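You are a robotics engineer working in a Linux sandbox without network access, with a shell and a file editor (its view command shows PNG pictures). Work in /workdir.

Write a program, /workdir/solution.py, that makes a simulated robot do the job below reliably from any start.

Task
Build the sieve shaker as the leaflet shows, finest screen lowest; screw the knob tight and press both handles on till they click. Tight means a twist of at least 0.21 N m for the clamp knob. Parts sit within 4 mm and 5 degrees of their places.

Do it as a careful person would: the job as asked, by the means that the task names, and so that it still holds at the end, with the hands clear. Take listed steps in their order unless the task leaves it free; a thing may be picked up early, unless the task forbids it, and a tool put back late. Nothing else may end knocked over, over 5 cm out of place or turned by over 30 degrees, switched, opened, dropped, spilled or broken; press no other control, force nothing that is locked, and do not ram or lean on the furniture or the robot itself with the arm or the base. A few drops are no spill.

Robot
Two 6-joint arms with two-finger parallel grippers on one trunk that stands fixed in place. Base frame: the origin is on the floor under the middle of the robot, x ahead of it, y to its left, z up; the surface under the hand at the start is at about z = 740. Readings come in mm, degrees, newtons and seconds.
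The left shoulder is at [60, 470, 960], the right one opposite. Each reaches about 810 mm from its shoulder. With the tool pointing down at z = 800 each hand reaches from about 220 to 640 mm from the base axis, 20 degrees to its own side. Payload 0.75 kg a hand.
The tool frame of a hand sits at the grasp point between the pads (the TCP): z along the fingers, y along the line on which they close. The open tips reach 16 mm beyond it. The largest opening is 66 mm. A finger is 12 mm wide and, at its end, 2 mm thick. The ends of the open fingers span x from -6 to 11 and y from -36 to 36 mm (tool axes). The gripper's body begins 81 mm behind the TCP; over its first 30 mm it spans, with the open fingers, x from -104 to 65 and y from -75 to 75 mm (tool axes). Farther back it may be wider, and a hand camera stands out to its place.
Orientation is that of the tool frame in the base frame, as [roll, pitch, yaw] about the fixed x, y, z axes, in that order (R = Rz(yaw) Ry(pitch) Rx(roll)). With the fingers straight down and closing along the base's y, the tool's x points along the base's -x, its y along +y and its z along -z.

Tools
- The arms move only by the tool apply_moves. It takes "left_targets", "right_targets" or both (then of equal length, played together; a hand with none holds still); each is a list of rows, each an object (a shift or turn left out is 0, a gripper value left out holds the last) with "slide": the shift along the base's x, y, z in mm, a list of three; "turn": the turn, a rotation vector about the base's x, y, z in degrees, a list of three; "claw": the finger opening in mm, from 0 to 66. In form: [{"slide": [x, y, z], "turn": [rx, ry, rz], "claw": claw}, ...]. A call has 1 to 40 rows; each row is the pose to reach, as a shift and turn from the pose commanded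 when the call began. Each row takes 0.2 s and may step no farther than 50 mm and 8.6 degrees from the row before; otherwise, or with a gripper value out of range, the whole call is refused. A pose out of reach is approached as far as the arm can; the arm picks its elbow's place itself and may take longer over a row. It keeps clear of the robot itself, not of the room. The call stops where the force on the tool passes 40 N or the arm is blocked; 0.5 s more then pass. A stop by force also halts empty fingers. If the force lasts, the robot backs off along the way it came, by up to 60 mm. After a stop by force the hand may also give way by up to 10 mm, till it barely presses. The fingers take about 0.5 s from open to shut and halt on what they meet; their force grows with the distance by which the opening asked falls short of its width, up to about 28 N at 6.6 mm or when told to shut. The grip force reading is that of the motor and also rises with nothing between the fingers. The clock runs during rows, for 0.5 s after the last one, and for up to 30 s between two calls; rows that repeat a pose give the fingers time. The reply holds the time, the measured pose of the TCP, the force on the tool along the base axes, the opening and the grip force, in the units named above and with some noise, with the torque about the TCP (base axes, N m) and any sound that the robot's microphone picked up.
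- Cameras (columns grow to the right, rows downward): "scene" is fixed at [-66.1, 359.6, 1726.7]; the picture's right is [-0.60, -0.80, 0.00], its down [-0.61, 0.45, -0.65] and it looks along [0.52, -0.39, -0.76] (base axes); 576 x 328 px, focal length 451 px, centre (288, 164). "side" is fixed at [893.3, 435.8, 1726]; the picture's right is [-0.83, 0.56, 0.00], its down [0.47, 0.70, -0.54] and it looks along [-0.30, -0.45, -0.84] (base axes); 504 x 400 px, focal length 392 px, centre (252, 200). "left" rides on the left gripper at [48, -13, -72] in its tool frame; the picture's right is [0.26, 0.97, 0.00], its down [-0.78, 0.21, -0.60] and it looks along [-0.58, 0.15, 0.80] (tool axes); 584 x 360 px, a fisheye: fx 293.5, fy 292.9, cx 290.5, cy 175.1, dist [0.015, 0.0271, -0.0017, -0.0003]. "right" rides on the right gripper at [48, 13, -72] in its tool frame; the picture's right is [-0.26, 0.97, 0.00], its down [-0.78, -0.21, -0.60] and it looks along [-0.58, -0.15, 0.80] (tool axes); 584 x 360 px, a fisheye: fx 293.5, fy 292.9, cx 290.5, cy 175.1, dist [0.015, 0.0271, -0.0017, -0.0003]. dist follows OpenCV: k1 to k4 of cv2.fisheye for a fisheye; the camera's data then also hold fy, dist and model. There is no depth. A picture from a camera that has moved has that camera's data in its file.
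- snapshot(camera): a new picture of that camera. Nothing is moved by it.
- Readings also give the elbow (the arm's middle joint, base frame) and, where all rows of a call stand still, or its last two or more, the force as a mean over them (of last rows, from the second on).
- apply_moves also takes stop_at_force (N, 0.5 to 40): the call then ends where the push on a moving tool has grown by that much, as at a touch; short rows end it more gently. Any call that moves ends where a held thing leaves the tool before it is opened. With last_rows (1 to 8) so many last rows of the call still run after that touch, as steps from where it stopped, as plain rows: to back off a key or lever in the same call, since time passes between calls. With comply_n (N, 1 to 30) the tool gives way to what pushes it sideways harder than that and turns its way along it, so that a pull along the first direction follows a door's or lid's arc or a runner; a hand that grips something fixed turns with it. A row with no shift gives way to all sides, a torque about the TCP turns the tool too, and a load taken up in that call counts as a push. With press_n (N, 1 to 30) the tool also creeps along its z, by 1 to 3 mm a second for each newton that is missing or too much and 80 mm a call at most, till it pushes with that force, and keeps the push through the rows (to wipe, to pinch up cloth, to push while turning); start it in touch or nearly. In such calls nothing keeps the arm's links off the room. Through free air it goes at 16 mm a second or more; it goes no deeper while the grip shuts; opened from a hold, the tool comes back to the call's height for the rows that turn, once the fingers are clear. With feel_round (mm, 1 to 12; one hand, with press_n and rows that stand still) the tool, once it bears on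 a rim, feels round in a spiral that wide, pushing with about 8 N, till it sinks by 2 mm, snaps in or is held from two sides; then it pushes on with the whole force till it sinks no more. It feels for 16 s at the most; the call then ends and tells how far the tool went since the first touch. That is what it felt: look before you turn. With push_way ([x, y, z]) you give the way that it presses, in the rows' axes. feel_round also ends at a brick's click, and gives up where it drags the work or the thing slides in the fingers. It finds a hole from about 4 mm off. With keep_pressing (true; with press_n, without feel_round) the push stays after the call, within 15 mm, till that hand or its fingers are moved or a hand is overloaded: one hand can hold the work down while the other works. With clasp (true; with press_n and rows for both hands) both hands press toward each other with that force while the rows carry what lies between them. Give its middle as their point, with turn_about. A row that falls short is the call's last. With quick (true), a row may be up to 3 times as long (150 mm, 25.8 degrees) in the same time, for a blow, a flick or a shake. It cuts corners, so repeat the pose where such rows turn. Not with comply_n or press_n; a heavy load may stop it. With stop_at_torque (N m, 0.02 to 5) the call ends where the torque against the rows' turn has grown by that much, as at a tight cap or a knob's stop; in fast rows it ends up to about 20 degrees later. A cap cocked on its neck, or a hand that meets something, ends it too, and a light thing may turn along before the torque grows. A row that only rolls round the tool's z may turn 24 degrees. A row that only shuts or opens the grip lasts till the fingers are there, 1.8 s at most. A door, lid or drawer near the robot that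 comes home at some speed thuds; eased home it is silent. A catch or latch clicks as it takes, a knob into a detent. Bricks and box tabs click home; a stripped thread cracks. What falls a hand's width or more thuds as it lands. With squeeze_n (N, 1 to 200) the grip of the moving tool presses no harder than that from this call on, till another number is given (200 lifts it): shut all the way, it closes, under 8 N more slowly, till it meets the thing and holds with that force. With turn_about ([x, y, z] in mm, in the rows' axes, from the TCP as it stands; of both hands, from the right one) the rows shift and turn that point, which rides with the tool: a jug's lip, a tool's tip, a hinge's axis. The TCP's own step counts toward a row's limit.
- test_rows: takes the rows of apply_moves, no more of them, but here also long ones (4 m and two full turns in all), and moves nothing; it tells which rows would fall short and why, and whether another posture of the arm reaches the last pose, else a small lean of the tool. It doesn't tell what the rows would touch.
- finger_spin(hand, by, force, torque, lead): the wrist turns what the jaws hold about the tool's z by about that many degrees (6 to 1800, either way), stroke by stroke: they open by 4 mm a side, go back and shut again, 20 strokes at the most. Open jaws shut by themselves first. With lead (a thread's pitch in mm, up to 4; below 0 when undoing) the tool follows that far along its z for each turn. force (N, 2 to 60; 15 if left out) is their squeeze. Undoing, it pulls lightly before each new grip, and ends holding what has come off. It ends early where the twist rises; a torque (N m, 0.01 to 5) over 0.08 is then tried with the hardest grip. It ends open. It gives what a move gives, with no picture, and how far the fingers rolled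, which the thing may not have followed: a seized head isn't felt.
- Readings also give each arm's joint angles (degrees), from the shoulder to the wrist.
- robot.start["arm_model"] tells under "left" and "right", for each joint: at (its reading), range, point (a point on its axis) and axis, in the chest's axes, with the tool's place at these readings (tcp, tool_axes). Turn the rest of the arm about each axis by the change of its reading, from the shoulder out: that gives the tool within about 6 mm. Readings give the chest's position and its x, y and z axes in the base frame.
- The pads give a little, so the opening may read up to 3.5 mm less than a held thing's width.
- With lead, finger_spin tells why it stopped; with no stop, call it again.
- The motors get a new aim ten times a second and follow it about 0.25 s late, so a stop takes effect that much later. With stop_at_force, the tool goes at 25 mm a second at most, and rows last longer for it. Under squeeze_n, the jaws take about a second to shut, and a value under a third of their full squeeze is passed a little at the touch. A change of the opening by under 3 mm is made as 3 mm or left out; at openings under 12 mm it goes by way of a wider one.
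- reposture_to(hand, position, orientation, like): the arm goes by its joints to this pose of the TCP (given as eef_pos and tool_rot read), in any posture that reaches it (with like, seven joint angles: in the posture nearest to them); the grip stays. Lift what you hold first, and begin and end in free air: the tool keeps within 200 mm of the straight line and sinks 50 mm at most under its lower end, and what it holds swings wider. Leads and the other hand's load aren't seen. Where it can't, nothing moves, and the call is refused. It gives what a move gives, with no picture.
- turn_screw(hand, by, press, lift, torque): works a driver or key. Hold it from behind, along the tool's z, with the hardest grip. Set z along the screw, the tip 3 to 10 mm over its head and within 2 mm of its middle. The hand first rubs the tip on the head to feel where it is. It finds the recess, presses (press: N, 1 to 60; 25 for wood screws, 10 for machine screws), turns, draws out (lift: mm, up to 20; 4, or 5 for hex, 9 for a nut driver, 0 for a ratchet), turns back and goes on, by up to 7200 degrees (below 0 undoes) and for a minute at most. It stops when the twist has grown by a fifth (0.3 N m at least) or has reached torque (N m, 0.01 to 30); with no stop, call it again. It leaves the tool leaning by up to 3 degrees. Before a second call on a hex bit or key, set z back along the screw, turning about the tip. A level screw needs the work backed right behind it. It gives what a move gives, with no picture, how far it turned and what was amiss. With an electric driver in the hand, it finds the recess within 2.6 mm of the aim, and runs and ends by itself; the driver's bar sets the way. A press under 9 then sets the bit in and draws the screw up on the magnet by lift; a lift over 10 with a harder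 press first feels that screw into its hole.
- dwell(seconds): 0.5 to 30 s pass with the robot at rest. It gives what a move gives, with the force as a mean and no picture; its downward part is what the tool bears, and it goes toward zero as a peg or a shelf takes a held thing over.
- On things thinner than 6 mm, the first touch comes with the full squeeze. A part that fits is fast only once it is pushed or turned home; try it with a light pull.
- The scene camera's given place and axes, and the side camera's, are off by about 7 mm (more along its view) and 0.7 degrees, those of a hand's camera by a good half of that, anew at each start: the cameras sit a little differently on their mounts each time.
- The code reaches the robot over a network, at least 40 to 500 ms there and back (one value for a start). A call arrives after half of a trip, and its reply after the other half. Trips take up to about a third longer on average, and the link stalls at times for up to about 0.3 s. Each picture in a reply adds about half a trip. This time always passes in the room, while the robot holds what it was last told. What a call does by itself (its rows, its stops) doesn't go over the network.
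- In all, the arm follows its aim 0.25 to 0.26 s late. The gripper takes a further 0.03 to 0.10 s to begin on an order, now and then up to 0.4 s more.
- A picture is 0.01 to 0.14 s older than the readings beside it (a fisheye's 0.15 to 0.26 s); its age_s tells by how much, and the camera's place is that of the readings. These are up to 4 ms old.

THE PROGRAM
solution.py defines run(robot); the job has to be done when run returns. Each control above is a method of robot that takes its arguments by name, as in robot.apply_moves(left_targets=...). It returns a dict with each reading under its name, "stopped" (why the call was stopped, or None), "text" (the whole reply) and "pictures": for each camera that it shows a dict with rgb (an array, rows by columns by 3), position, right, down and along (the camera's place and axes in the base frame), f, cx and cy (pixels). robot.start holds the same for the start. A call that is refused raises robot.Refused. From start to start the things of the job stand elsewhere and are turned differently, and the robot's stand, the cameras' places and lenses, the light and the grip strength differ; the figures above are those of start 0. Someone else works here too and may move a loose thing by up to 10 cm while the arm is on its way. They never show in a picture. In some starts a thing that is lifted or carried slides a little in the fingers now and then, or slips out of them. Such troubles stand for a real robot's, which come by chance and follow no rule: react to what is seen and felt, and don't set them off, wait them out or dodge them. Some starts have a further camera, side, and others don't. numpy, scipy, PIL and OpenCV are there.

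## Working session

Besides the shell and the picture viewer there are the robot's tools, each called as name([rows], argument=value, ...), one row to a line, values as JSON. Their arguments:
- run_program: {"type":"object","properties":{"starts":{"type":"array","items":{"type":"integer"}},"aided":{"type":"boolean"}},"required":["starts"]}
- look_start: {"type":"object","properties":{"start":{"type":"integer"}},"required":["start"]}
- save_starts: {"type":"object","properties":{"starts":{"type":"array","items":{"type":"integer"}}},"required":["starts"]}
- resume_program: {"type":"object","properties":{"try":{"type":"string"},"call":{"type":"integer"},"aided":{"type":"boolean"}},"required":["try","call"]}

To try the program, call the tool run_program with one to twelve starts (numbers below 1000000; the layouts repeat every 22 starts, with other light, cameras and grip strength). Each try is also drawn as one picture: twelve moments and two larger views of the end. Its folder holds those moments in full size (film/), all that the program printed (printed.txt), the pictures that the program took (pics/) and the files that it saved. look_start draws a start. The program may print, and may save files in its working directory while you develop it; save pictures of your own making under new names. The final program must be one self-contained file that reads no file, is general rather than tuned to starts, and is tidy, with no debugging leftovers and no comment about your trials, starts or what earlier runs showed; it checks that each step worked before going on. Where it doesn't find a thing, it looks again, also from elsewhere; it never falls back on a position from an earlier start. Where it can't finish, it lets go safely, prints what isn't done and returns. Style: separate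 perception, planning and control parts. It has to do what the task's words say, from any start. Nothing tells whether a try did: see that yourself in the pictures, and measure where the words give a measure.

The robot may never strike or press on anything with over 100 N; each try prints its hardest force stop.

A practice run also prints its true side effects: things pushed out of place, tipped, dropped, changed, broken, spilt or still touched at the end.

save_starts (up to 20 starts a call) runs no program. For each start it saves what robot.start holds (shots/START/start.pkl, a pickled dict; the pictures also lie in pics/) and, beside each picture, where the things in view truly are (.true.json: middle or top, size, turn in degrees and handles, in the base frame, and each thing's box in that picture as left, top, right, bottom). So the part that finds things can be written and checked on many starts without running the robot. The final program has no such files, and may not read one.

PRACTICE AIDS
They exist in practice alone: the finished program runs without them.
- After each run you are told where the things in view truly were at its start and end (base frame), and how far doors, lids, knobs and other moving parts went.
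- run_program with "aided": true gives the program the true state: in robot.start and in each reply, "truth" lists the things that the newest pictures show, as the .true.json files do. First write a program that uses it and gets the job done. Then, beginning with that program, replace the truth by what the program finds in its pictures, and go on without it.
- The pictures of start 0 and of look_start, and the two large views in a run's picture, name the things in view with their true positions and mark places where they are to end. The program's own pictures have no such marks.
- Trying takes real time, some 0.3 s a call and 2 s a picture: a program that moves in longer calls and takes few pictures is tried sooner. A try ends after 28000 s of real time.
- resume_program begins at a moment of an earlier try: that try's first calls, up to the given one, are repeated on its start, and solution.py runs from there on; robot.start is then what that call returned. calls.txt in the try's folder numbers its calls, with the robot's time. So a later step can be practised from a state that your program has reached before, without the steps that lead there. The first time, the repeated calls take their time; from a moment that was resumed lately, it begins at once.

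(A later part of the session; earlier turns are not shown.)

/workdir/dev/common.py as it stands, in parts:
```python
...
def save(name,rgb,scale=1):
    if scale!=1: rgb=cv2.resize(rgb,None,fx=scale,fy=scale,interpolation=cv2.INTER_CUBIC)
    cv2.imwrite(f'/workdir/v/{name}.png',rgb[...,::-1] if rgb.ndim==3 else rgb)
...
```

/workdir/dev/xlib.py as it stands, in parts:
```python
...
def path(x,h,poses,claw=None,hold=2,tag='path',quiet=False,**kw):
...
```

run_program(starts=[212,213,214,215,216,217,218,219,220,221,222,223])

```text
start 212: the program ran to its end; ended at 882 s after 477 calls; force stops 0; side effects: none; picture: runs/035_start212/film.png
truly, at the start (base frame, mm): shaker base middle [573.0, -81.0, 837.0], turned -88.0 degrees; catch pan middle [400.0, 117.0, 755.0], turned -109.0 degrees; fine screen middle [688.0, -527.0, 755.0], turned -91.0 degrees; wooden hoop middle [640.0, 293.0, 755.0], turned -112.0 degrees; medium screen middle [399.0, 295.0, 755.0], turned -112.0 degrees; wooden hoop middle [463.0, -518.0, 755.0], turned -117.0 degrees; coarse screen middle [485.0, -337.0, 755.0], turned -102.0 degrees; wooden hoop middle [614.0, 130.0, 755.0], turned -96.0 degrees; shaker cover middle [643.0, -332.0, 754.0], turned -89.0 degrees; thick washer middle [448.0, -84.0, 745.0], turned -92.0 degrees; clamp knob middle [431.0, -136.0, 754.0], turned -90.0 degrees; wooden handle middle [419.0, -7.0, 776.0], turned -79.0 degrees; wooden handle middle [450.0, -190.0, 776.0], turned -96.0 degrees
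truly, at the end (base frame, mm): shaker base middle [570.0, -340.0, 837.0], turned -97.0 degrees; catch pan middle [570.0, -341.0, 775.0], turned -82.0 degrees; fine screen middle [570.0, -340.0, 800.0], turned -69.0 degrees; wooden hoop middle [570.0, -340.0, 843.0], turned 134.0 degrees; medium screen middle [570.0, -340.0, 834.0], turned -53.0 degrees; wooden hoop middle [570.0, -341.0, 877.0], turned -89.0 degrees; coarse screen middle [570.0, -340.0, 868.0], turned -131.0 degrees; wooden hoop middle [570.0, -341.0, 809.0], turned 156.0 degrees; shaker cover middle [570.0, -340.0, 900.0], turned -94.0 degrees; thick washer middle [570.0, -339.0, 920.0], turned -139.0 degrees; clamp knob middle [570.0, -340.0, 939.0], turned -85.0 degrees; wooden handle middle [558.0, -439.0, 796.0], turned -65.0 degrees; wooden handle middle [582.0, -241.0, 796.0], turned -148.0 degrees
The knob is tight: its twist reads 0.50 N m.
The sieve shaker is built.

start 213: the program ran to its end; ended at 906 s after 475 calls; force stops 0; side effects: none; picture: runs/035_start213/film.png
truly, at the start (base frame, mm): shaker base middle [611.0, -109.0, 837.0], turned -108.0 degrees; catch pan middle [444.0, 105.0, 755.0], turned -93.0 degrees; fine screen middle [712.0, -512.0, 755.0], turned -89.0 degrees; wooden hoop middle [681.0, 315.0, 755.0], turned -103.0 degrees; medium screen middle [436.0, 298.0, 755.0], turned -97.0 degrees; wooden hoop middle [477.0, -528.0, 755.0], turned -73.0 degrees; coarse screen middle [419.0, -355.0, 755.0], turned -93.0 degrees; wooden hoop middle [602.0, 114.0, 755.0], turned -82.0 degrees; shaker cover middle [646.0, -348.0, 754.0], turned -88.0 degrees; thick washer middle [452.0, -55.0, 745.0], turned -77.0 degrees; clamp knob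 middle [477.0, -157.0, 754.0], turned -95.0 degrees; wooden handle middle [387.0, -102.0, 776.0], turned -106.0 degrees; wooden handle middle [403.0, -186.0, 776.0], turned -66.0 degrees
truly, at the end (base frame, mm): shaker base middle [580.0, -407.0, 837.0], turned -100.0 degrees; catch pan middle [580.0, -407.0, 775.0], turned -56.0 degrees; fine screen middle [580.0, -407.0, 800.0], turned -103.0 degrees; wooden hoop middle [579.0, -408.0, 843.0], turned -140.0 degrees; medium screen middle [580.0, -408.0, 834.0], turned 112.0 degrees; wooden hoop middle [579.0, -409.0, 877.0], turned -30.0 degrees; coarse screen middle [580.0, -408.0, 868.0], turned -132.0 degrees; wooden hoop middle [580.0, -407.0, 809.0], turned -98.0 degrees; shaker cover middle [580.0, -408.0, 900.0], turned -97.0 degrees; thick washer middle [580.0, -408.0, 920.0], turned 2.0 degrees; clamp knob middle [580.0, -407.0, 939.0], turned -33.0 degrees; wooden handle middle [563.0, -506.0, 796.0], turned -98.0 degrees; wooden handle middle [597.0, -309.0, 796.0], turned -118.0 degrees
The knob is tight: its twist reads 0.44 N m.
The sieve shaker is built.

start 214: the program ran to its end; ended at 995 s after 530 calls; force stops 0; side effects: none; picture: runs/035_start214/film.png
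truly, at the start (base frame, mm): shaker base middle [625.0, -98.0, 837.0], turned -90.0 degrees; catch pan middle [400.0, 140.0, 755.0], turned -117.0 degrees; fine screen middle [653.0, -512.0, 755.0], turned -81.0 degrees; wooden hoop middle [669.0, 325.0, 755.0], turned -113.0 degrees; medium screen middle [425.0, 316.0, 755.0], turned -127.0 degrees; wooden hoop middle [456.0, -496.0, 755.0], turned -77.0 degrees; coarse screen middle [437.0, -320.0, 755.0], turned -72.0 degrees; wooden hoop middle [633.0, 168.0, 755.0], turned -98.0 degrees; shaker cover middle [643.0, -334.0, 754.0], turned -104.0 degrees; thick washer middle [465.0, -103.0, 745.0], turned -70.0 degrees; clamp knob middle [525.0, -117.0, 754.0], turned -84.0 degrees; wooden handle middle [411.0, -71.0, 776.0], turned -82.0 degrees; wooden handle middle [474.0, -188.0, 776.0], turned -64.0 degrees
truly, at the end (base frame, mm): shaker base middle [581.0, -410.0, 837.0], turned -99.0 degrees; catch pan middle [581.0, -410.0, 775.0], turned -103.0 degrees; fine screen middle [581.0, -410.0, 800.0], turned -53.0 degrees; wooden hoop middle [581.0, -410.0, 843.0], turned 179.0 degrees; medium screen middle [581.0, -409.0, 834.0], turned 133.0 degrees; wooden hoop middle [581.0, -410.0, 877.0], turned -64.0 degrees; coarse screen middle [582.0, -409.0, 868.0], turned -62.0 degrees; wooden hoop middle [581.0, -410.0, 809.0], turned -107.0 degrees; shaker cover middle [582.0, -410.0, 900.0], turned -72.0 degrees; thick washer middle [582.0, -409.0, 920.0], turned -134.0 degrees; clamp knob middle [581.0, -410.0, 939.0], turned -32.0 degrees; wooden handle middle [565.0, -509.0, 796.0], turned -64.0 degrees; wooden handle middle [598.0, -311.0, 796.0], turned -111.0 degrees
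The knob is tight: its twist reads 0.54 N m.
The sieve shaker is built.

start 215: the program ran to its end; ended at 862 s after 468 calls; force stops 0; side effects: none; picture: runs/035_start215/film.png
truly, at the start (base frame, mm): shaker base middle [592.0, -124.0, 837.0], turned -93.0 degrees; catch pan middle [461.0, 116.0, 755.0], turned -59.0 degrees; fine screen middle [655.0, -501.0, 755.0], turned -85.0 degrees; wooden hoop middle [684.0, 295.0, 755.0], turned -69.0 degrees; medium screen middle [461.0, 315.0, 755.0], turned -88.0 degrees; wooden hoop middle [480.0, -468.0, 755.0], turned -87.0 degrees; coarse screen middle [473.0, -328.0, 755.0], turned -90.0 degrees; wooden hoop middle [641.0, 115.0, 755.0], turned -87.0 degrees; shaker cover middle [707.0, -335.0, 754.0], turned -84.0 degrees; thick washer middle [488.0, -71.0, 745.0], turned -111.0 degrees; clamp knob middle [427.0, -148.0, 754.0], turned -110.0 degrees; wooden handle middle [391.0, -45.0, 776.0], turned -85.0 degrees; wooden handle middle [492.0, -193.0, 776.0], turned -97.0 degrees
truly, at the end (base frame, mm): shaker base middle [569.0, -370.0, 837.0], turned -98.0 degrees; catch pan middle [569.0, -370.0, 775.0], turned -131.0 degrees; fine screen middle [569.0, -369.0, 800.0], turned -55.0 degrees; wooden hoop middle [569.0, -370.0, 877.0], turned -112.0 degrees; medium screen middle [569.0, -369.0, 834.0], turned -136.0 degrees; wooden hoop middle [569.0, -370.0, 843.0], turned -54.0 degrees; coarse screen middle [569.0, -369.0, 868.0], turned -81.0 degrees; wooden hoop middle [569.0, -369.0, 809.0], turned 166.0 degrees; shaker cover middle [569.0, -369.0, 900.0], turned -47.0 degrees; thick washer middle [569.0, -369.0, 920.0], turned -126.0 degrees; clamp knob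 middle [569.0, -370.0, 939.0], turned -34.0 degrees; wooden handle middle [556.0, -469.0, 796.0], turned -75.0 degrees; wooden handle middle [582.0, -271.0, 796.0], turned -149.0 degrees
The knob is tight: its twist reads 0.43 N m.
The sieve shaker is built.

start 216: the program ran to its end; ended at 947 s after 488 calls; force stops 0; side effects: none; picture: runs/035_start216/film.png
truly, at the start (base frame, mm): shaker base middle [582.0, -97.0, 837.0], turned -97.0 degrees; catch pan middle [496.0, 128.0, 755.0], turned -96.0 degrees; fine screen middle [777.0, -477.0, 755.0], turned -92.0 degrees; wooden hoop middle [728.0, 276.0, 755.0], turned -83.0 degrees; medium screen middle [566.0, 349.0, 755.0], turned -61.0 degrees; wooden hoop middle [437.0, -520.0, 755.0], turned -72.0 degrees; coarse screen middle [494.0, -326.0, 755.0], turned -101.0 degrees; wooden hoop middle [651.0, 127.0, 755.0], turned -80.0 degrees; shaker cover middle [647.0, -332.0, 754.0], turned -92.0 degrees; thick washer middle [425.0, -44.0, 745.0], turned -91.0 degrees; clamp knob middle [456.0, -120.0, 754.0], turned -65.0 degrees; wooden handle middle [459.0, 30.0, 776.0], turned -121.0 degrees; wooden handle middle [458.0, -190.0, 776.0], turned -76.0 degrees
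truly, at the end (base frame, mm): shaker base middle [573.0, -351.0, 837.0], turned -97.0 degrees; catch pan middle [573.0, -351.0, 775.0], turned -119.0 degrees; fine screen middle [574.0, -351.0, 800.0], turned -107.0 degrees; wooden hoop middle [573.0, -351.0, 843.0], turned -28.0 degrees; medium screen middle [574.0, -351.0, 834.0], turned -118.0 degrees; wooden hoop middle [574.0, -351.0, 877.0], turned -37.0 degrees; coarse screen middle [574.0, -350.0, 868.0], turned -74.0 degrees; wooden hoop middle [574.0, -351.0, 809.0], turned -133.0 degrees; shaker cover middle [573.0, -351.0, 900.0], turned -57.0 degrees; thick washer middle [574.0, -350.0, 920.0], turned -145.0 degrees; clamp knob middle [573.0, -351.0, 939.0], turned -25.0 degrees; wooden handle middle [560.0, -450.0, 796.0], turned -109.0 degrees; wooden handle middle [586.0, -252.0, 796.0], turned -128.0 degrees
The knob is tight: its twist reads 0.45 N m.
The sieve shaker is built.

start 217: the program ran to its end; ended at 873 s after 486 calls; force stops 0; side effects: none; picture: runs/035_start217/film.png
truly, at the start (base frame, mm): shaker base middle [589.0, -73.0, 837.0], turned -94.0 degrees; catch pan middle [482.0, 143.0, 755.0], turned -93.0 degrees; fine screen middle [623.0, -509.0, 755.0], turned -109.0 degrees; wooden hoop middle [628.0, 330.0, 755.0], turned -96.0 degrees; medium screen middle [482.0, 287.0, 755.0], turned -89.0 degrees; wooden hoop middle [429.0, -497.0, 755.0], turned -62.0 degrees; coarse screen middle [494.0, -308.0, 755.0], turned -96.0 degrees; wooden hoop middle [650.0, 160.0, 755.0], turned -118.0 degrees; shaker cover middle [637.0, -303.0, 754.0], turned -91.0 degrees; thick washer middle [420.0, -104.0, 745.0], turned -67.0 degrees; clamp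 knob middle [481.0, -138.0, 754.0], turned -104.0 degrees; wooden handle middle [482.0, 0.0, 776.0], turned -75.0 degrees; wooden handle middle [461.0, -205.0, 776.0], turned -115.0 degrees
truly, at the end (base frame, mm): shaker base middle [579.0, -356.0, 837.0], turned -97.0 degrees; catch pan middle [578.0, -356.0, 775.0], turned -57.0 degrees; fine screen middle [579.0, -355.0, 800.0], turned -132.0 degrees; wooden hoop middle [578.0, -356.0, 843.0], turned 156.0 degrees; medium screen middle [578.0, -356.0, 834.0], turned -131.0 degrees; wooden hoop middle [578.0, -357.0, 877.0], turned -38.0 degrees; coarse screen middle [578.0, -356.0, 868.0], turned -72.0 degrees; wooden hoop middle [579.0, -356.0, 809.0], turned 165.0 degrees; shaker cover middle [578.0, -356.0, 900.0], turned -52.0 degrees; thick washer middle [578.0, -356.0, 920.0], turned -38.0 degrees; clamp knob middle [579.0, -356.0, 939.0], turned -25.0 degrees; wooden handle middle [567.0, -455.0, 796.0], turned -65.0 degrees; wooden handle middle [590.0, -257.0, 796.0], turned -165.0 degrees
The knob is tight: its twist reads 0.51 N m.
The sieve shaker is built.

start 218: the program ran to its end; ended at 846 s after 473 calls; force stops 0; side effects: none; picture: runs/035_start218/film.png
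truly, at the start (base frame, mm): shaker base middle [612.0, -117.0, 837.0], turned -103.0 degrees; catch pan middle [457.0, 122.0, 755.0], turned -91.0 degrees; fine screen middle [670.0, -494.0, 755.0], turned -77.0 degrees; wooden hoop middle [715.0, 312.0, 755.0], turned -96.0 degrees; medium screen middle [385.0, 295.0, 755.0], turned -74.0 degrees; wooden hoop middle [452.0, -513.0, 755.0], turned -65.0 degrees; coarse screen middle [444.0, -347.0, 755.0], turned -89.0 degrees; wooden hoop middle [629.0, 142.0, 755.0], turned -85.0 degrees; shaker cover middle [640.0, -335.0, 754.0], turned -90.0 degrees; thick washer middle [414.0, -50.0, 745.0], turned -111.0 degrees; clamp knob middle [470.0, -131.0, 754.0], turned -60.0 degrees; wooden handle middle [463.0, 26.0, 776.0], turned -87.0 degrees; wooden handle middle [473.0, -213.0, 776.0], turned -79.0 degrees
truly, at the end (base frame, mm): shaker base middle [577.0, -411.0, 837.0], turned -101.0 degrees; catch pan middle [577.0, -412.0, 775.0], turned -119.0 degrees; fine screen middle [577.0, -411.0, 800.0], turned -41.0 degrees; wooden hoop middle [577.0, -411.0, 877.0], turned -125.0 degrees; medium screen middle [577.0, -412.0, 834.0], turned -73.0 degrees; wooden hoop middle [577.0, -411.0, 843.0], turned -27.0 degrees; coarse screen middle [578.0, -411.0, 868.0], turned -62.0 degrees; wooden hoop middle [578.0, -411.0, 809.0], turned 170.0 degrees; shaker cover middle [577.0, -411.0, 900.0], turned -25.0 degrees; thick washer middle [577.0, -411.0, 920.0], turned -86.0 degrees; clamp knob middle [577.0, -411.0, 939.0], turned 12.0 degrees; wooden handle middle [559.0, -510.0, 796.0], turned -81.0 degrees; wooden handle middle [596.0, -313.0, 796.0], turned 175.0 degrees
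The knob is tight: its twist reads 0.62 N m.
The sieve shaker is built.

start 219: the program ran to its end; ended at 912 s after 476 calls; force stops 0; side effects: none; picture: runs/035_start219/film.png
truly, at the start (base frame, mm): shaker base middle [619.0, -96.0, 837.0], turned -103.0 degrees; catch pan middle [459.0, 103.0, 755.0], turned -91.0 degrees; fine screen middle [611.0, -493.0, 755.0], turned -101.0 degrees; wooden hoop middle [667.0, 291.0, 755.0], turned -117.0 degrees; medium screen middle [495.0, 280.0, 755.0], turned -73.0 degrees; wooden hoop middle [412.0, -490.0, 755.0], turned -76.0 degrees; coarse screen middle [400.0, -320.0, 755.0], turned -102.0 degrees; wooden hoop middle [689.0, 115.0, 755.0], turned -86.0 degrees; shaker cover middle [653.0, -320.0, 754.0], turned -82.0 degrees; thick washer middle [430.0, -49.0, 745.0], turned -95.0 degrees; clamp knob middle [492.0, -189.0, 754.0], turned -83.0 degrees; wooden handle middle [378.0, -73.0, 776.0], turned -68.0 degrees; wooden handle middle [435.0, -188.0, 776.0], turned -59.0 degrees
truly, at the end (base frame, mm): shaker base middle [581.0, -409.0, 837.0], turned -101.0 degrees; catch pan middle [581.0, -410.0, 775.0], turned -47.0 degrees; fine screen middle [581.0, -409.0, 800.0], turned -62.0 degrees; wooden hoop middle [582.0, -409.0, 843.0], turned -176.0 degrees; medium screen middle [581.0, -410.0, 834.0], turned -110.0 degrees; wooden hoop middle [581.0, -409.0, 877.0], turned -20.0 degrees; coarse screen middle [581.0, -409.0, 868.0], turned -68.0 degrees; wooden hoop middle [581.0, -409.0, 809.0], turned -29.0 degrees; shaker cover middle [581.0, -409.0, 900.0], turned -32.0 degrees; thick washer middle [581.0, -410.0, 920.0], turned 177.0 degrees; clamp knob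 middle [581.0, -409.0, 939.0], turned 26.0 degrees; wooden handle middle [563.0, -508.0, 796.0], turned -66.0 degrees; wooden handle middle [599.0, -311.0, 796.0], turned -117.0 degrees
The knob is tight: its twist reads 0.54 N m.
The sieve shaker is built.

start 220: the program ran to its end; ended at 878 s after 500 calls; force stops 0; side effects: none; picture: runs/035_start220/film.png
truly, at the start (base frame, mm): shaker base middle [570.0, -106.0, 837.0], turned -95.0 degrees; catch pan middle [485.0, 127.0, 755.0], turned -57.0 degrees; fine screen middle [716.0, -507.0, 755.0], turned -94.0 degrees; wooden hoop middle [736.0, 308.0, 755.0], turned -90.0 degrees; medium screen middle [530.0, 342.0, 755.0], turned -95.0 degrees; wooden hoop middle [412.0, -500.0, 755.0], turned -95.0 degrees; coarse screen middle [357.0, -231.0, 755.0], turned -98.0 degrees; wooden hoop middle [643.0, 171.0, 755.0], turned -102.0 degrees; shaker cover middle [631.0, -335.0, 754.0], turned -93.0 degrees; thick washer middle [427.0, -44.0, 745.0], turned -98.0 degrees; clamp knob middle [429.0, -125.0, 754.0], turned -78.0 degrees; wooden handle middle [405.0, 17.0, 776.0], turned -69.0 degrees; wooden handle middle [486.0, -274.0, 776.0], turned -79.0 degrees
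truly, at the end (base frame, mm): shaker base middle [587.0, -403.0, 837.0], turned -89.0 degrees; catch pan middle [587.0, -403.0, 775.0], turned -3.0 degrees; fine screen middle [587.0, -402.0, 800.0], turned -109.0 degrees; wooden hoop middle [587.0, -403.0, 877.0], turned -130.0 degrees; medium screen middle [587.0, -402.0, 834.0], turned -163.0 degrees; wooden hoop middle [587.0, -402.0, 843.0], turned -31.0 degrees; coarse screen middle [587.0, -402.0, 868.0], turned -175.0 degrees; wooden hoop middle [587.0, -403.0, 809.0], turned 171.0 degrees; shaker cover middle [587.0, -402.0, 900.0], turned -124.0 degrees; thick washer middle [587.0, -402.0, 920.0], turned -135.0 degrees; clamp knob middle [587.0, -403.0, 939.0], turned -42.0 degrees; wooden handle middle [590.0, -503.0, 796.0], turned -61.0 degrees; wooden handle middle [585.0, -303.0, 796.0], turned -101.0 degrees
The knob is tight: its twist reads 0.56 N m.
The sieve shaker is built.

start 221: the program ran to its end; ended at 840 s after 480 calls; force stops 0; side effects: none; picture: runs/035_start221/film.png
truly, at the start (base frame, mm): shaker base middle [594.0, -84.0, 837.0], turned -76.0 degrees; catch pan middle [408.0, 140.0, 755.0], turned -107.0 degrees; fine screen middle [600.0, -494.0, 755.0], turned -83.0 degrees; wooden hoop middle [727.0, 319.0, 755.0], turned -99.0 degrees; medium screen middle [539.0, 329.0, 755.0], turned -92.0 degrees; wooden hoop middle [400.0, -503.0, 755.0], turned -108.0 degrees; coarse screen middle [414.0, -326.0, 755.0], turned -86.0 degrees; wooden hoop middle [602.0, 137.0, 755.0], turned -105.0 degrees; shaker cover middle [643.0, -345.0, 754.0], turned -91.0 degrees; thick washer middle [415.0, -71.0, 745.0], turned -119.0 degrees; clamp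 knob middle [415.0, -138.0, 754.0], turned -91.0 degrees; wooden handle middle [418.0, -11.0, 776.0], turned -126.0 degrees; wooden handle middle [460.0, -222.0, 776.0], turned -99.0 degrees
truly, at the end (base frame, mm): shaker base middle [567.0, -375.0, 837.0], turned -94.0 degrees; catch pan middle [567.0, -375.0, 775.0], turned -161.0 degrees; fine screen middle [567.0, -375.0, 800.0], turned -64.0 degrees; wooden hoop middle [566.0, -376.0, 843.0], turned -163.0 degrees; medium screen middle [567.0, -375.0, 834.0], turned -157.0 degrees; wooden hoop middle [566.0, -376.0, 877.0], turned -110.0 degrees; coarse screen middle [566.0, -375.0, 868.0], turned -151.0 degrees; wooden hoop middle [568.0, -375.0, 809.0], turned 133.0 degrees; shaker cover middle [566.0, -375.0, 900.0], turned -61.0 degrees; thick washer middle [566.0, -375.0, 920.0], turned -110.0 degrees; clamp knob middle [567.0, -375.0, 939.0], turned -25.0 degrees; wooden handle middle [559.0, -475.0, 796.0], turned -111.0 degrees; wooden handle middle [574.0, -276.0, 796.0], turned -140.0 degrees
The knob is tight: its twist reads 0.47 N m.
The sieve shaker is built.

start 222: the program ran to its end; ended at 872 s after 471 calls; force stops 0; side effects: none; picture: runs/035_start222/film.png
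truly, at the start (base frame, mm): shaker base middle [589.0, -117.0, 837.0], turned -81.0 degrees; catch pan middle [440.0, 96.0, 755.0], turned -89.0 degrees; fine screen middle [618.0, -517.0, 755.0], turned -95.0 degrees; wooden hoop middle [650.0, 305.0, 755.0], turned -121.0 degrees; medium screen middle [413.0, 263.0, 755.0], turned -93.0 degrees; wooden hoop middle [446.0, -472.0, 755.0], turned -87.0 degrees; coarse screen middle [469.0, -332.0, 755.0], turned -86.0 degrees; wooden hoop middle [590.0, 116.0, 755.0], turned -87.0 degrees; shaker cover middle [648.0, -343.0, 754.0], turned -85.0 degrees; thick washer middle [469.0, -28.0, 745.0], turned -114.0 degrees; clamp knob middle [457.0, -139.0, 754.0], turned -98.0 degrees; wooden handle middle [393.0, -110.0, 776.0], turned -109.0 degrees; wooden handle middle [403.0, -191.0, 776.0], turned -109.0 degrees
truly, at the end (base frame, mm): shaker base middle [568.0, -344.0, 837.0], turned -93.0 degrees; catch pan middle [568.0, -344.0, 775.0], turned -118.0 degrees; fine screen middle [568.0, -344.0, 800.0], turned -126.0 degrees; wooden hoop middle [568.0, -344.0, 877.0], turned 172.0 degrees; medium screen middle [568.0, -345.0, 834.0], turned 152.0 degrees; wooden hoop middle [569.0, -344.0, 843.0], turned -72.0 degrees; coarse screen middle [568.0, -343.0, 868.0], turned -94.0 degrees; wooden hoop middle [568.0, -345.0, 809.0], turned -129.0 degrees; shaker cover middle [568.0, -343.0, 900.0], turned -125.0 degrees; thick washer middle [568.0, -343.0, 920.0], turned -122.0 degrees; clamp knob middle [568.0, -344.0, 939.0], turned 26.0 degrees; wooden handle middle [562.0, -444.0, 796.0], turned -94.0 degrees; wooden handle middle [574.0, -244.0, 796.0], turned -163.0 degrees
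The knob is tight: its twist reads 0.53 N m.
The sieve shaker is built.

start 223: the program ran to its end; ended at 1014 s after 506 calls; force stops 0; side effects: none; picture: runs/035_start223/film.png
truly, at the start (base frame, mm): shaker base middle [566.0, -122.0, 837.0], turned -89.0 degrees; catch pan middle [365.0, 88.0, 755.0], turned -102.0 degrees; fine screen middle [629.0, -540.0, 755.0], turned -109.0 degrees; wooden hoop middle [726.0, 278.0, 755.0], turned -97.0 degrees; medium screen middle [361.0, 252.0, 755.0], turned -97.0 degrees; wooden hoop middle [454.0, -507.0, 755.0], turned -96.0 degrees; coarse screen middle [427.0, -354.0, 755.0], turned -86.0 degrees; wooden hoop middle [635.0, 104.0, 755.0], turned -116.0 degrees; shaker cover middle [639.0, -343.0, 754.0], turned -87.0 degrees; thick washer middle [469.0, -105.0, 745.0], turned -89.0 degrees; clamp knob middle [455.0, -159.0, 754.0], turned -69.0 degrees; wooden handle middle [490.0, 87.0, 776.0], turned -65.0 degrees; wooden handle middle [531.0, -294.0, 776.0], turned -105.0 degrees
truly, at the end (base frame, mm): shaker base middle [581.0, -404.0, 837.0], turned -88.0 degrees; catch pan middle [581.0, -404.0, 775.0], turned 171.0 degrees; fine screen middle [581.0, -404.0, 800.0], turned -63.0 degrees; wooden hoop middle [580.0, -405.0, 877.0], turned -85.0 degrees; medium screen middle [580.0, -404.0, 834.0], turned -124.0 degrees; wooden hoop middle [580.0, -403.0, 843.0], turned -48.0 degrees; coarse screen middle [580.0, -404.0, 868.0], turned -48.0 degrees; wooden hoop middle [580.0, -403.0, 809.0], turned -85.0 degrees; shaker cover middle [581.0, -404.0, 900.0], turned -114.0 degrees; thick washer middle [581.0, -403.0, 920.0], turned -15.0 degrees; clamp knob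 middle [581.0, -404.0, 939.0], turned 27.0 degrees; wooden handle middle [584.0, -504.0, 796.0], turned -102.0 degrees; wooden handle middle [577.0, -304.0, 796.0], turned -127.0 degrees
The knob is tight: its twist reads 0.42 N m.
The sieve shaker is built.
```

```bash
cd /workdir && cmp solution.py old/final_b.py && echo same && wc -l solution.py && ls runs | tail -15 && ls runs/035_start214 && for s in 212 213 214 215 216 217 218 219 220 221 222 223; do echo "$s: $(wc -l < runs/035_start$s/calls.txt) calls; printed: $(cat runs/035_start$s/printed.txt | tr '\n' '|' | cut -c1-300)"; done
```

```text
same
2198 solution.py
034_start4
034_start8
034_start9
035_start212
035_start213
035_start214
035_start215
035_start216
035_start217
035_start218
035_start219
035_start220
035_start221
035_start222
035_start223
calls.txt
film
film.png
pics
printed.txt
solution.py
212: 477 calls; printed: The knob is tight: its twist reads 0.50 N m.|The sieve shaker is built.|
213: 475 calls; printed: The knob is tight: its twist reads 0.44 N m.|The sieve shaker is built.|
214: 530 calls; printed: The knob is tight: its twist reads 0.54 N m.|The sieve shaker is built.|
215: 468 calls; printed: The knob is tight: its twist reads 0.43 N m.|The sieve shaker is built.|
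216: 488 calls; printed: The knob is tight: its twist reads 0.45 N m.|The sieve shaker is built.|
217: 486 calls; printed: The knob is tight: its twist reads 0.51 N m.|The sieve shaker is built.|
218: 473 calls; printed: The knob is tight: its twist reads 0.62 N m.|The sieve shaker is built.|
219: 476 calls; printed: The knob is tight: its twist reads 0.54 N m.|The sieve shaker is built.|
220: 500 calls; printed: The knob is tight: its twist reads 0.56 N m.|The sieve shaker is built.|
221: 480 calls; printed: The knob is tight: its twist reads 0.47 N m.|The sieve shaker is built.|
222: 471 calls; printed: The knob is tight: its twist reads 0.53 N m.|The sieve shaker is built.|
223: 506 calls; printed: The knob is tight: its twist reads 0.42 N m.|The sieve shaker is built.|
```

View /workdir/runs/035_start214/film.png

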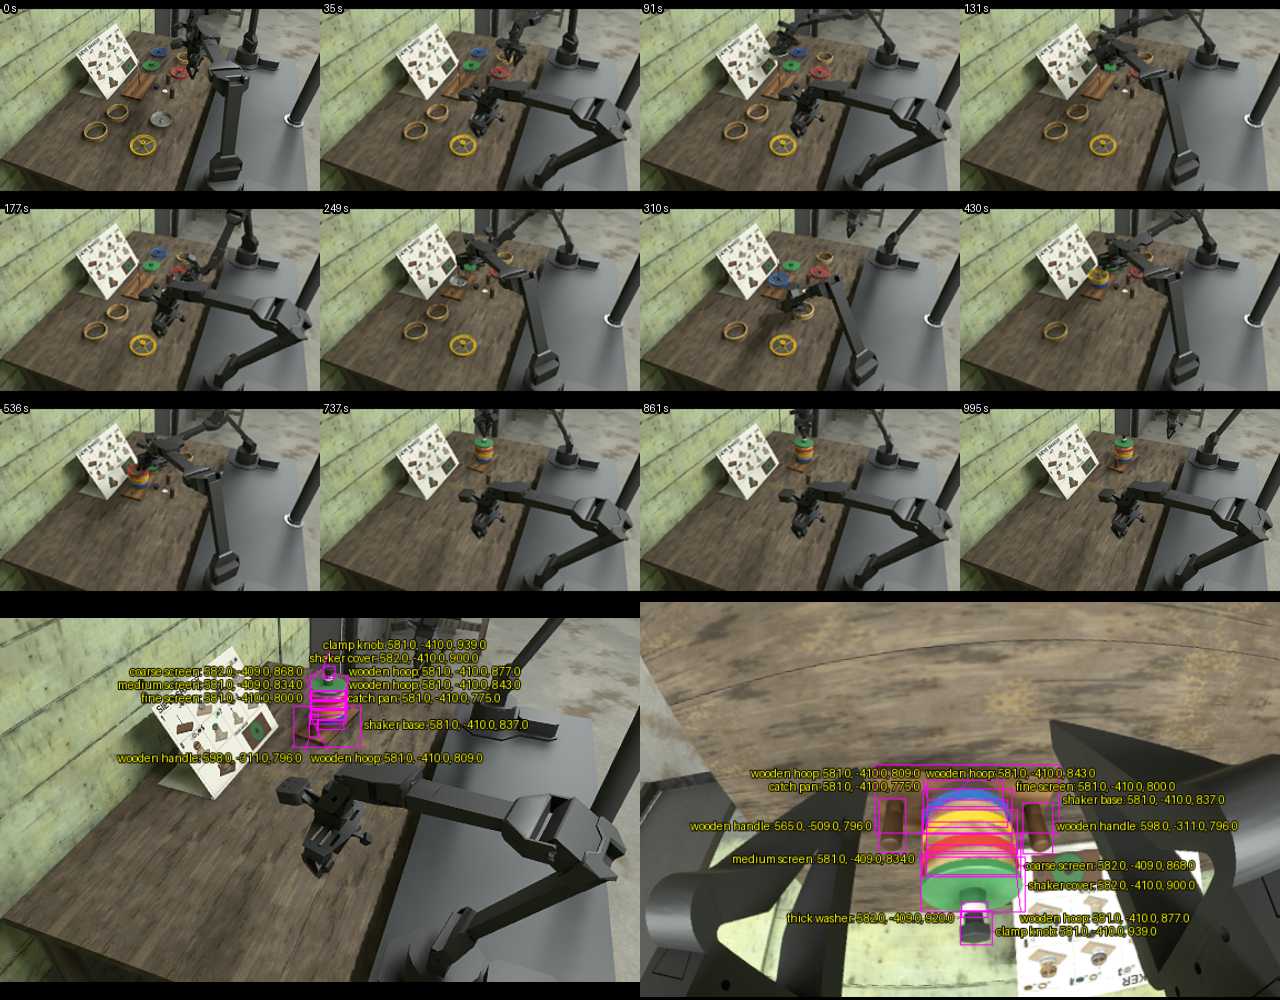

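```bash
cd /workdir && head -20 runs/035_start214/calls.txt | cut -c1-250; echo ...; for s in 212 213 214 215 216 217 218 219 220 221 222 223; do cmp -s runs/035_start$s/solution.py solution.py && echo -n "same " ; done; echo; cat runs/035_start2*/calls.txt | sed -E 's/[0-9.+-]+/N/g' | cut -c1-140 | sort | uniq -c | sort -rn | head -40
```

```text
1 0.8 s reposture_to
2 3.6 s apply_moves
3 3.7 s snapshot
4 6.0 s apply_moves
5 6.2 s snapshot
6 9.5 s apply_moves
7 9.6 s snapshot
8 11.7 s apply_moves
9 11.8 s snapshot
10 14.7 s apply_moves
11 14.8 s snapshot
12 18.1 s apply_moves
13 18.2 s snapshot
14 20.7 s apply_moves
15 23.1 s reposture_to
16 25.4 s apply_moves
17 25.6 s snapshot
18 28.1 s apply_moves
19 28.2 s snapshot
20 30.7 s apply_moves
...
same same same same same same same same same same same same 
   4847 N N s apply_moves
    959 N N s snapshot
     24 N N s reposture_to
```

```bash
cd /workdir && grep -n "^def \|^class \|    def " solution.py | head -220; ls dev; ls runs/035_start214/pics | wc -l; ls runs/035_start214/pics | head
```

```text
21:def norm(v):
25:def turn(vector):
30:def turn_of(matrix):
39:def about_y(angle):
44:def about_z(angle):
49:def pose(position=(0, 0, 0), axes=None):
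57:def inverse(frame):
61:def apply(frame, points):
65:def shifted(frame, shift):
69:def nudged(frame, step):
74:def difference(first, second):
80:def blend(first, second, share):
85:def tool_axes(heading, lean):
90:def bearing(vector):
94:def direction(angle):
98:def wrapped(angle, period=360.0):
102:def tilt(frame):
106:def is_standing(frame):
111:def is_lying(frame):
116:def upright(frame, height=TABLE):
120:def spun(frame, angle):
125:def backed(tool, distance):
129:def orthonormal(matrix):
134:class ArmModel:
147:    def __init__(self, side):
156:    def links(self, joints):
167:    def read_pose(self, joints):
170:    def read_joints(self, tool):
182:    def weight_torques(self, joints):
194:    def push_torques(self, joints, force):
200:    def _stand(self, error):
203:    def _joint_gap(self, joints, error):
206:    def true_pose(self, joints, error=None):
210:    def seat(self, error=None):
215:    def camera_pose(self, joints, error=None):
218:    def joints_for(self, tool):
223:    def room(self, joints):
232:def ring_points(radius, height, count, centre=(0.0, 0.0)):
239:def line_points(first, last, count):
245:def flank_points(wall, eye, count, centre=(0.0, 0.0)):
254:def skin_points(bands):
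260:class Shape:
271:    def __init__(self, rings, walls, solids, skin, around, lies=()):
277:    def edge_groups(self, eye):
283:    def edges(self, eye):
288:    def hides(self, points, eye, swell=-0.25):
302:    def distance(self, points):
309:def middle_of(shape, frame):
313:def outside(across, along):
318:class HandleShape(Shape):
323:    def edge_groups(self, eye):
330:class KnobShape(Shape):
334:    def edge_groups(self, eye):
343:class BaseShape(Shape):
351:    def __init__(self):
359:    def edge_groups(self, eye):
370:    def distance(self, points):
409:class Thing:
412:    def __init__(self, name, shape, colour):
417:    def place(self):
421:    def stands(self):
431:def both_fingers(points, opening):
436:def gripper_balls(model, opening):
447:def arm_balls(model, joints, hand):
483:class View:
486:    def __init__(self, picture, model, joints, opening):
498:    def forget(self):
503:    def update_pose(self):
507:    def lens(self, points):
513:    def pixels(self, points):
516:    def pixels_and_normals(self, points, tangents):
522:    def _cells(self, pixels):
526:    def shows(self, pixels):
529:    def mask_robot(self, other_arm):
544:    def tones(self):
548:    def shade(self, pixels):
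551:    def table_tones(self):
557:    def likeness(self, colour, pixels):
568:    def _contrasts(rgb):
571:    def edgeness(self, pixels, normals, blur):
585:    def nearest_edges(self, pixels, normals, reach):
605:def measure_seat(model, views):
615:    def project(view, outline, step):
640:class Fit:
643:    def __init__(self, found, edges=0.0, colour=0.0, seen=0.0, information=None, pull=None):
648:    def merit(self):
656:def visible_edges(view, members, frame, others):
675:def thinned(edges, count):
683:def colour_match(view, thing, places, axes):
697:def fit(view, thing, guess, spread, others=(), riders=()):
727:def scatter_search(view, thing, guess, spread, points, tangents):
739:def agreement(view, thing, guess, steps, points, tangents, blur):
747:def sweep(view, thing, members, guesses, span, pitch):
758:def on_its_side(shape, pitch):
764:def postures(shape):
776:def candidates(view, thing, count, rests):
794:def right_way_round(views, frame):
796:    def seam_step(view, frame):
806:class Sighting:
809:    def __init__(self, view, thing, found):
817:    def misfit(self, camera, stand):
825:def calibrate(models, sightings, rounds):
856:class World:
862:    def __init__(self, models):
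876:    def located(self, besides=()):
879:    def riders(self):
882:    def loose(self, besides=()):
885:    def put(self, thing, frame):
891:    def stand_base(self, frame, anchor=(0, 0, 0)):
896:    def attach(self, thing, on_base):
899:    def members(self, thing):
903:    def fit(self, view, thing, guess, spread):
910:    def credible(thing, found, least_seen=0.3):
914:    def track(self, view, thing, spread=BEFORE_HAND):
922:    def fit_base(self, view):
931:    def fit_seated(self, view, thing, seat):
943:    def is_taken(self, thing, frame):
954:    def guesses(self, view, thing, anyhow):
967:    def hits(self, thing, tries):
978:    def search(self, views, thing, anyhow=False):
980:        def agree(one, other):
996:    def survey(self, views):
1009:    def first_calibration(self, views):
1024:    def recalibrate(self, views, rounds):
1030:    def map_leaflet(self, views):
1045:    def leaflet_gap(self, points):
1054:class Hold:
1062:    def __init__(self, pad, height, width, leans, aside=0.0, standoff=70.0):
1068:    def tool(self, frame, grip):
1075:class KnobHold(Hold):
1078:    def tool(self, frame, grip):
1098:class Socket:
1101:    def __init__(self, seat, recess=0.0, centre=(0.0, 0.0), top=BASE.ROD_TOP):
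1105:    def at(self, height):
1109:def facing(place, heading):
1114:def eased(rows):
1120:def leg(model, first, last, step):
1134:class Planner:
1140:    def __init__(self, world):
1144:    def gaps(self, balls, besides=(), other_arm=None):
1157:    def cost(self, model, tools, hand, besides=(), other_arm=None):
1168:    def rise(self, thing, frame):
1174:    def is_hidden(self, thing, place, eye):
1179:    def choices(self, model, thing, frame, grips=None, hold=None, spins=None):
1200:    def picks(self, model, thing, grips=None):
1205:    def mounts(self, model, thing, socket):
1211:    def common_grip(takes, leaves):
1215:    def free_spots(self, thing, near, keep_clear=()):
1228:    def shift(self, model, thing, taker, wanted, keep_clear=()):
1251:    def rake(self, model, thing):
1268:    def viewpoints(self, model, target, distance, dip, other_arm):
1279:    def raised(model, joints, height, back):
1289:    def detours(self, model, start, goal):
1302:    def route(self, model, start, goal, hand, other_arm, step):
1304:        def rows(stops, step):
1325:    def near_peg(self, model):
1329:    def towed(self, peg, pull):
1341:    def tows(self, model, farthest):
1361:    def towing_hand(self, model, frame, place, grip, swing, blocking):
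1370:    def tow(self, model, farthest):
1387:class Trouble(Exception):
1391:class Link:
1394:    def __init__(self, robot):
1399:    def call(self, name, **arguments):
1407:    def picture(self, camera):
1411:class Arm:
1418:    def __init__(self, link, side):
1425:    def reading(self, name):
1428:    def read_pose(self):
1431:    def joints(self):
1434:    def pose(self):
1437:    def width(self):
1440:    def holds(self):
1444:    def held(self):
1448:    def carrying(self, frame):
1452:    def twist(self):
1456:    def hand_balls(self, opening=None):
1466:    def balls(self):
1469:    def _aim_for(self, joints, sense, push=0.0):
1474:    def anchor(self):
1482:    def lose_aim(self):
1485:    def send(self, aims, claw=None, **options):
1499:    def follow(self, path, claw=None, rest=1, relax=False):
1514:    def trace(self, tools, **options):
1522:    def glide(self, tool, step=14.0, **options):
1529:    def settle(self, tool, step=14.0):
1538:    def retreat(self, distance):
1544:    def spiral(self, tool, first, last, radius, rows):
1550:    def press(self, tool, forces):
1555:    def roll(self, angle, step=23.5, **options):
1560:    def grip(self, opening, rows=2):
1564:    def let_go(self, opening):
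1574:class Handler:
1583:    def __init__(self, robot):
1589:    def other(self, arm):
1592:    def nearer_arm(self, place):
1595:    def look(self, arm):
1602:    def travel(self, arm, tool, claw=None, insist=True):
1620:    def park(self, arm, insist=True):
1625:    def make_way(self, arm, place):
1631:    def survey_views(self, arm):
1641:    def survey(self):
1655:    def view_of(self, arm, target, distance, dip, skip=0):
1664:    def searches(self, thing):
1675:    def find(self, thing):
1679:    def approach(self, arm, thing, grip):
1698:    def take(self, arm, thing, grip):
1712:    def check_load(self, arm):
1725:    def release(self, arm):
1732:    def set_down(self, arm, frame):
1734:        def squared(found):
1737:        def clearance(tool):
1755:    def rake(self, thing):
1770:    def shift(self, thing, wanted, keep_clear):
1781:    def rearrange(self, thing, wanted=None, keep_clear=()):
1791:    def fetch(self, thing, wanted):
1805:    def put_aside(self, arm):
1818:    def free_hands(self):
1838:class Builder(Handler):
1845:    def __init__(self, robot):
D.pkl
F.pkl
F2.pkl
G.pkl
R.pkl
S.py
V.npy
cal.pkl
cal0.py
col.py
col2.py
common.py
conv.py
d1.txt
d2.txt
devlib.py
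dry.py
ev.py
final.py
fing.py
fric.py
geo.py
geo2.py
kin.py
kin2.py
margins.py
mk.sh
mounts.pkl
o0.pkl
o1.pkl
ov.py
sh.py
t1.py
t10.py
t11.py
t12.py
t13.py
t14.py
t15.py
t16.py
t17.py
t18.py
t19.py
t1r.py
t2.py
t20.py
t21.py
t22.py
t23.py
t24.py
t25.py
t26.py
t27.py
t28.py
t29.py
t3.py
t30.py
t31.py
t32.py
t33.py
t34.py
t4.py
t5.py
t6.py
t7.py
t8.py
t9.py
vis0.py
x1.py
x2.py
x3.py
x4.py
x5.py
xlib.py
y1.py
y2.py
y3.py
y4.py
y5.py
y6.py
y7.py
182
000_left.json
000_left.png
000_right.json
000_right.png
000_scene.json
000_scene.png
000_side.json
000_side.png
003_left.json
003_left.png
```

```bash
cd /workdir && sed -n 1675,1835p solution.py
```

```text
    def find(self, thing):
        if not any(self.world.search(views, thing, anyhow=True) for views in self.searches(thing)):
            raise Trouble(f"the {thing.name} cannot be found")

    def approach(self, arm, thing, grip):
        """Brings the open hand before a thing and measures it; tells whether it lay where it was thought to."""
        hold = HOLDS[thing.shape]
        self.make_way(arm, thing.place)
        expected = self.planner.picks(arm.model, thing, [grip])[grip].frame
        before = backed(hold.tool(expected, grip), hold.standoff)
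        self.travel(arm, before, hold.opening)
        view = self.look(arm)
        if not (self.world.track(view, thing) or thing.stands and self.world.search([view], thing)):
            self.find(thing)
        way = difference(expected, thing.pose)
        if norm(way[:3]) > 10 or tilt(inverse(expected) @ thing.pose) > 12:
            return False
        spin = bearing((inverse(thing.pose) @ expected)[:, 0])
        thing.pose = spun(thing.pose, spin - (wrapped(spin, KNOB.period) if thing is self.world.knob and not is_lying(thing.pose) else 0))
        if norm(arm.pose()[:3, 3] - before[:3, 3]) > 15:
            self.travel(arm, before, hold.opening)
        return True

    def take(self, arm, thing, grip):
        """From before a thing: closes on it and lifts it."""
        hold = HOLDS[thing.shape]
        tool, rise = hold.tool(thing.pose, grip), self.planner.rise(thing, thing.pose)
        if not (arm.settle(tool, step=10) and max(hold.width - 5, 2) < arm.grip(0) < hold.width + 5.5):
            self.planner.misses.append(tool)
            arm.let_go(hold.opening)
            arm.retreat(hold.standoff)
            self.find(thing)
            raise Trouble(f"the fingers missed the {thing.name}")
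        arm.load, arm.load_grip, arm.load_pose = thing, grip, inverse(tool) @ thing.pose
        thing.pose = None
        arm.glide(shifted(tool, rise * UP))

    def check_load(self, arm):
        """Measures how the held thing lies in the fingers; returns the picture."""
        thing = arm.load
        if not arm.holds():
            raise Trouble(f"the {thing.name} has left the fingers")
        view = self.look(arm)
        found = fit(view, thing, arm.held(), IN_HAND)
        if found.edges < 0.5:
            found = max(found, fit(view, thing, arm.held(), 2.2 * IN_HAND), key=lambda found: found.edges)
        if found.edges > 0.35:
            arm.load_pose = inverse(arm.pose()) @ found.pose
        return view

    def release(self, arm):
        """Opens the fingers and draws them back."""
        hold = HOLDS[arm.load.shape]
        arm.load.pose, arm.load = arm.held(), None
        arm.let_go(hold.opening)
        arm.retreat(hold.standoff)

    def set_down(self, arm, frame):
        """Puts the held thing on the table; one that has swivelled far in the fingers is left to tip back by itself."""
        def squared(found):
            return frame @ upright(inverse(frame) @ found, 0)

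        def clearance(tool):
            return thing.shape.radius * np.sin(np.radians(tilt(inverse(frame) @ tool @ arm.load_pose)))

        thing = arm.load
        planned = HOLDS[thing.shape].tool(frame, arm.load_grip)
        self.make_way(arm, frame[:3, 3])
        self.travel(arm, shifted(planned, (LIFT + clearance(planned)) * UP))
        self.check_load(arm)
        level = arm.carrying(pose(frame[:3, 3], squared(arm.held())[:3, :3]))
        tool = blend(planned, level, min(1, 8 / max(norm(difference(planned, level)[3:]), 1)))
        tool = shifted(tool, (frame - tool @ arm.load_pose)[:3, 3] + clearance(tool) * UP)
        arm.glide(shifted(tool, 20 * UP))
        arm.trace([shifted(tool, height * UP) for height in (10, 4, 1, -2)])
        self.release(arm)
        thing.pose = squared(thing.pose)
        if not self.world.track(self.look(arm), thing):
            self.find(thing)

    def rake(self, thing):
        """Draws a thing nearer that lies too far off to be taken; tells whether there is a way to."""
        arm = self.nearer_arm(thing.place)
        tools = self.planner.rake(arm.model, thing)
        if tools is None:
            return False
        self.make_way(arm, thing.place)
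        arm.grip(0)
        self.travel(arm, tools[0])
        for tool in tools[1:]:
            arm.glide(tool, step=8)
        thing.pose = shifted(thing.pose, tools[-1][:3, 3] - tools[0][:3, 3])
        self.find(thing)
        return True

    def shift(self, thing, wanted, keep_clear):
        """Moves a thing toward a free spot where the right hand gets it with a wanted grip; tells whether there is a way to."""
        wanted = wanted or {grip: Choice(0, None) for grip in HOLDS[thing.shape].grips[:1]}
        ways = [(*self.planner.shift(arm.model, thing, self.right.model, wanted, keep_clear), arm) for arm in self.arms]
        _, grip, frame, arm = min(ways, key=lambda way: way[0])
        if grip is not None and self.approach(arm, thing, grip):
            self.make_way(arm, frame[:3, 3])
            self.take(arm, thing, grip)
            self.set_down(arm, frame)
        return grip is not None

    def rearrange(self, thing, wanted=None, keep_clear=()):
        """Shifts a thing; where no hand gets at it, draws it nearer or moves a neighbour away."""
        if self.shift(thing, wanted, keep_clear) or self.rake(thing):
            return
        gaps = {other: norm(other.place - thing.place) - other.shape.radius for other in self.world.loose([thing])}
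        neighbours = [other for other in sorted(gaps, key=gaps.get)[:3] if gaps[other] < HAND_ROOM.radius]
        if not any(self.shift(other, None, [(HAND_ROOM, upright(thing.pose)), *keep_clear]) for other in neighbours):
            thing.pose = None
            raise Trouble(f"neither hand can take the {thing.name}")

    def fetch(self, thing, wanted):
        """Gets a thing into the right hand with one of the wanted grips, which it returns."""
        if thing.pose is None:
            self.find(thing)
        for _ in range(10):
            grip = self.planner.common_grip(self.planner.picks(self.right.model, thing, list(wanted)), wanted)[1]
            if grip is None:
                self.rearrange(thing, wanted)
            elif self.approach(self.right, thing, grip):
                self.take(self.right, thing, grip)
                return grip
        thing.pose = None
        raise Trouble(f"the {thing.name} could not be fetched")

    def put_aside(self, arm):
        """Sets the held thing on a free spot; a handle that may be fast on its peg is let go there."""
        thing = arm.load
        rise = self.planner.rise(thing, arm.held())
        if thing.shape is HANDLE and rise > LIFT + 12:
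            return self.release(arm)
        if rise > LIFT:
            arm.glide(shifted(arm.pose(), rise * UP), step=8)
        for spot in itertools.islice(self.planner.free_spots(thing, arm.model.shoulder + (400, 250 * arm.model.sign, 0)), 40):
            for choice in self.planner.choices(arm.model, thing, spot, [arm.load_grip]).values():
                return self.set_down(arm, choice.frame)
        raise Trouble(f"there is no room to set the {thing.name} down")

    def free_hands(self):
        """After a mishap: opens the hands, sets down what they hold and finds what they have lost."""
        for arm in self.arms:
            thing = arm.load
            if thing is not None and arm.holds():
                self.put_aside(arm)
                continue
            if thing is not None:
                thing.pose, arm.load = upright(arm.held()), None
            if arm.shut:
                arm.let_go(min(arm.width() + 20, 66))
                arm.retreat(35)
            if thing is not None:
                self.find(thing)


# ======================================================================================
# Control: building the shaker
```

```bash
cd /workdir && cat > /tmp/sheet.py <<'E'
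import sys, glob, os
from PIL import Image, ImageDraw
s=sys.argv[1]
fs=[f for f in sorted(glob.glob(f'runs/035_start{s}/pics/*.png')) if not os.path.basename(f).startswith('000')]
w,h=195,120; cols=10
rows=(len(fs)+cols-1)//cols
im=Image.new('RGB',(cols*w,rows*h))
d=ImageDraw.Draw(im)
for i,f in enumerate(fs):
    im.paste(Image.open(f).convert('RGB').resize((w,h),Image.LANCZOS),((i%cols)*w,(i//cols)*h))
    d.text(((i%cols)*w+2,(i//cols)*h+2),os.path.basename(f)[:-4],fill=(255,255,0))
im.save(f'/tmp/sheet{s}.png'); print(s,len(fs))
E
for s in 212 213 214 215 216 217 218 219 220 221 222 223; do python3 /tmp/sheet.py $s; done
```

```text
212 78
213 77
214 87
215 76
216 80
217 81
218 78
219 77
220 84
221 79
222 77
223 85
```

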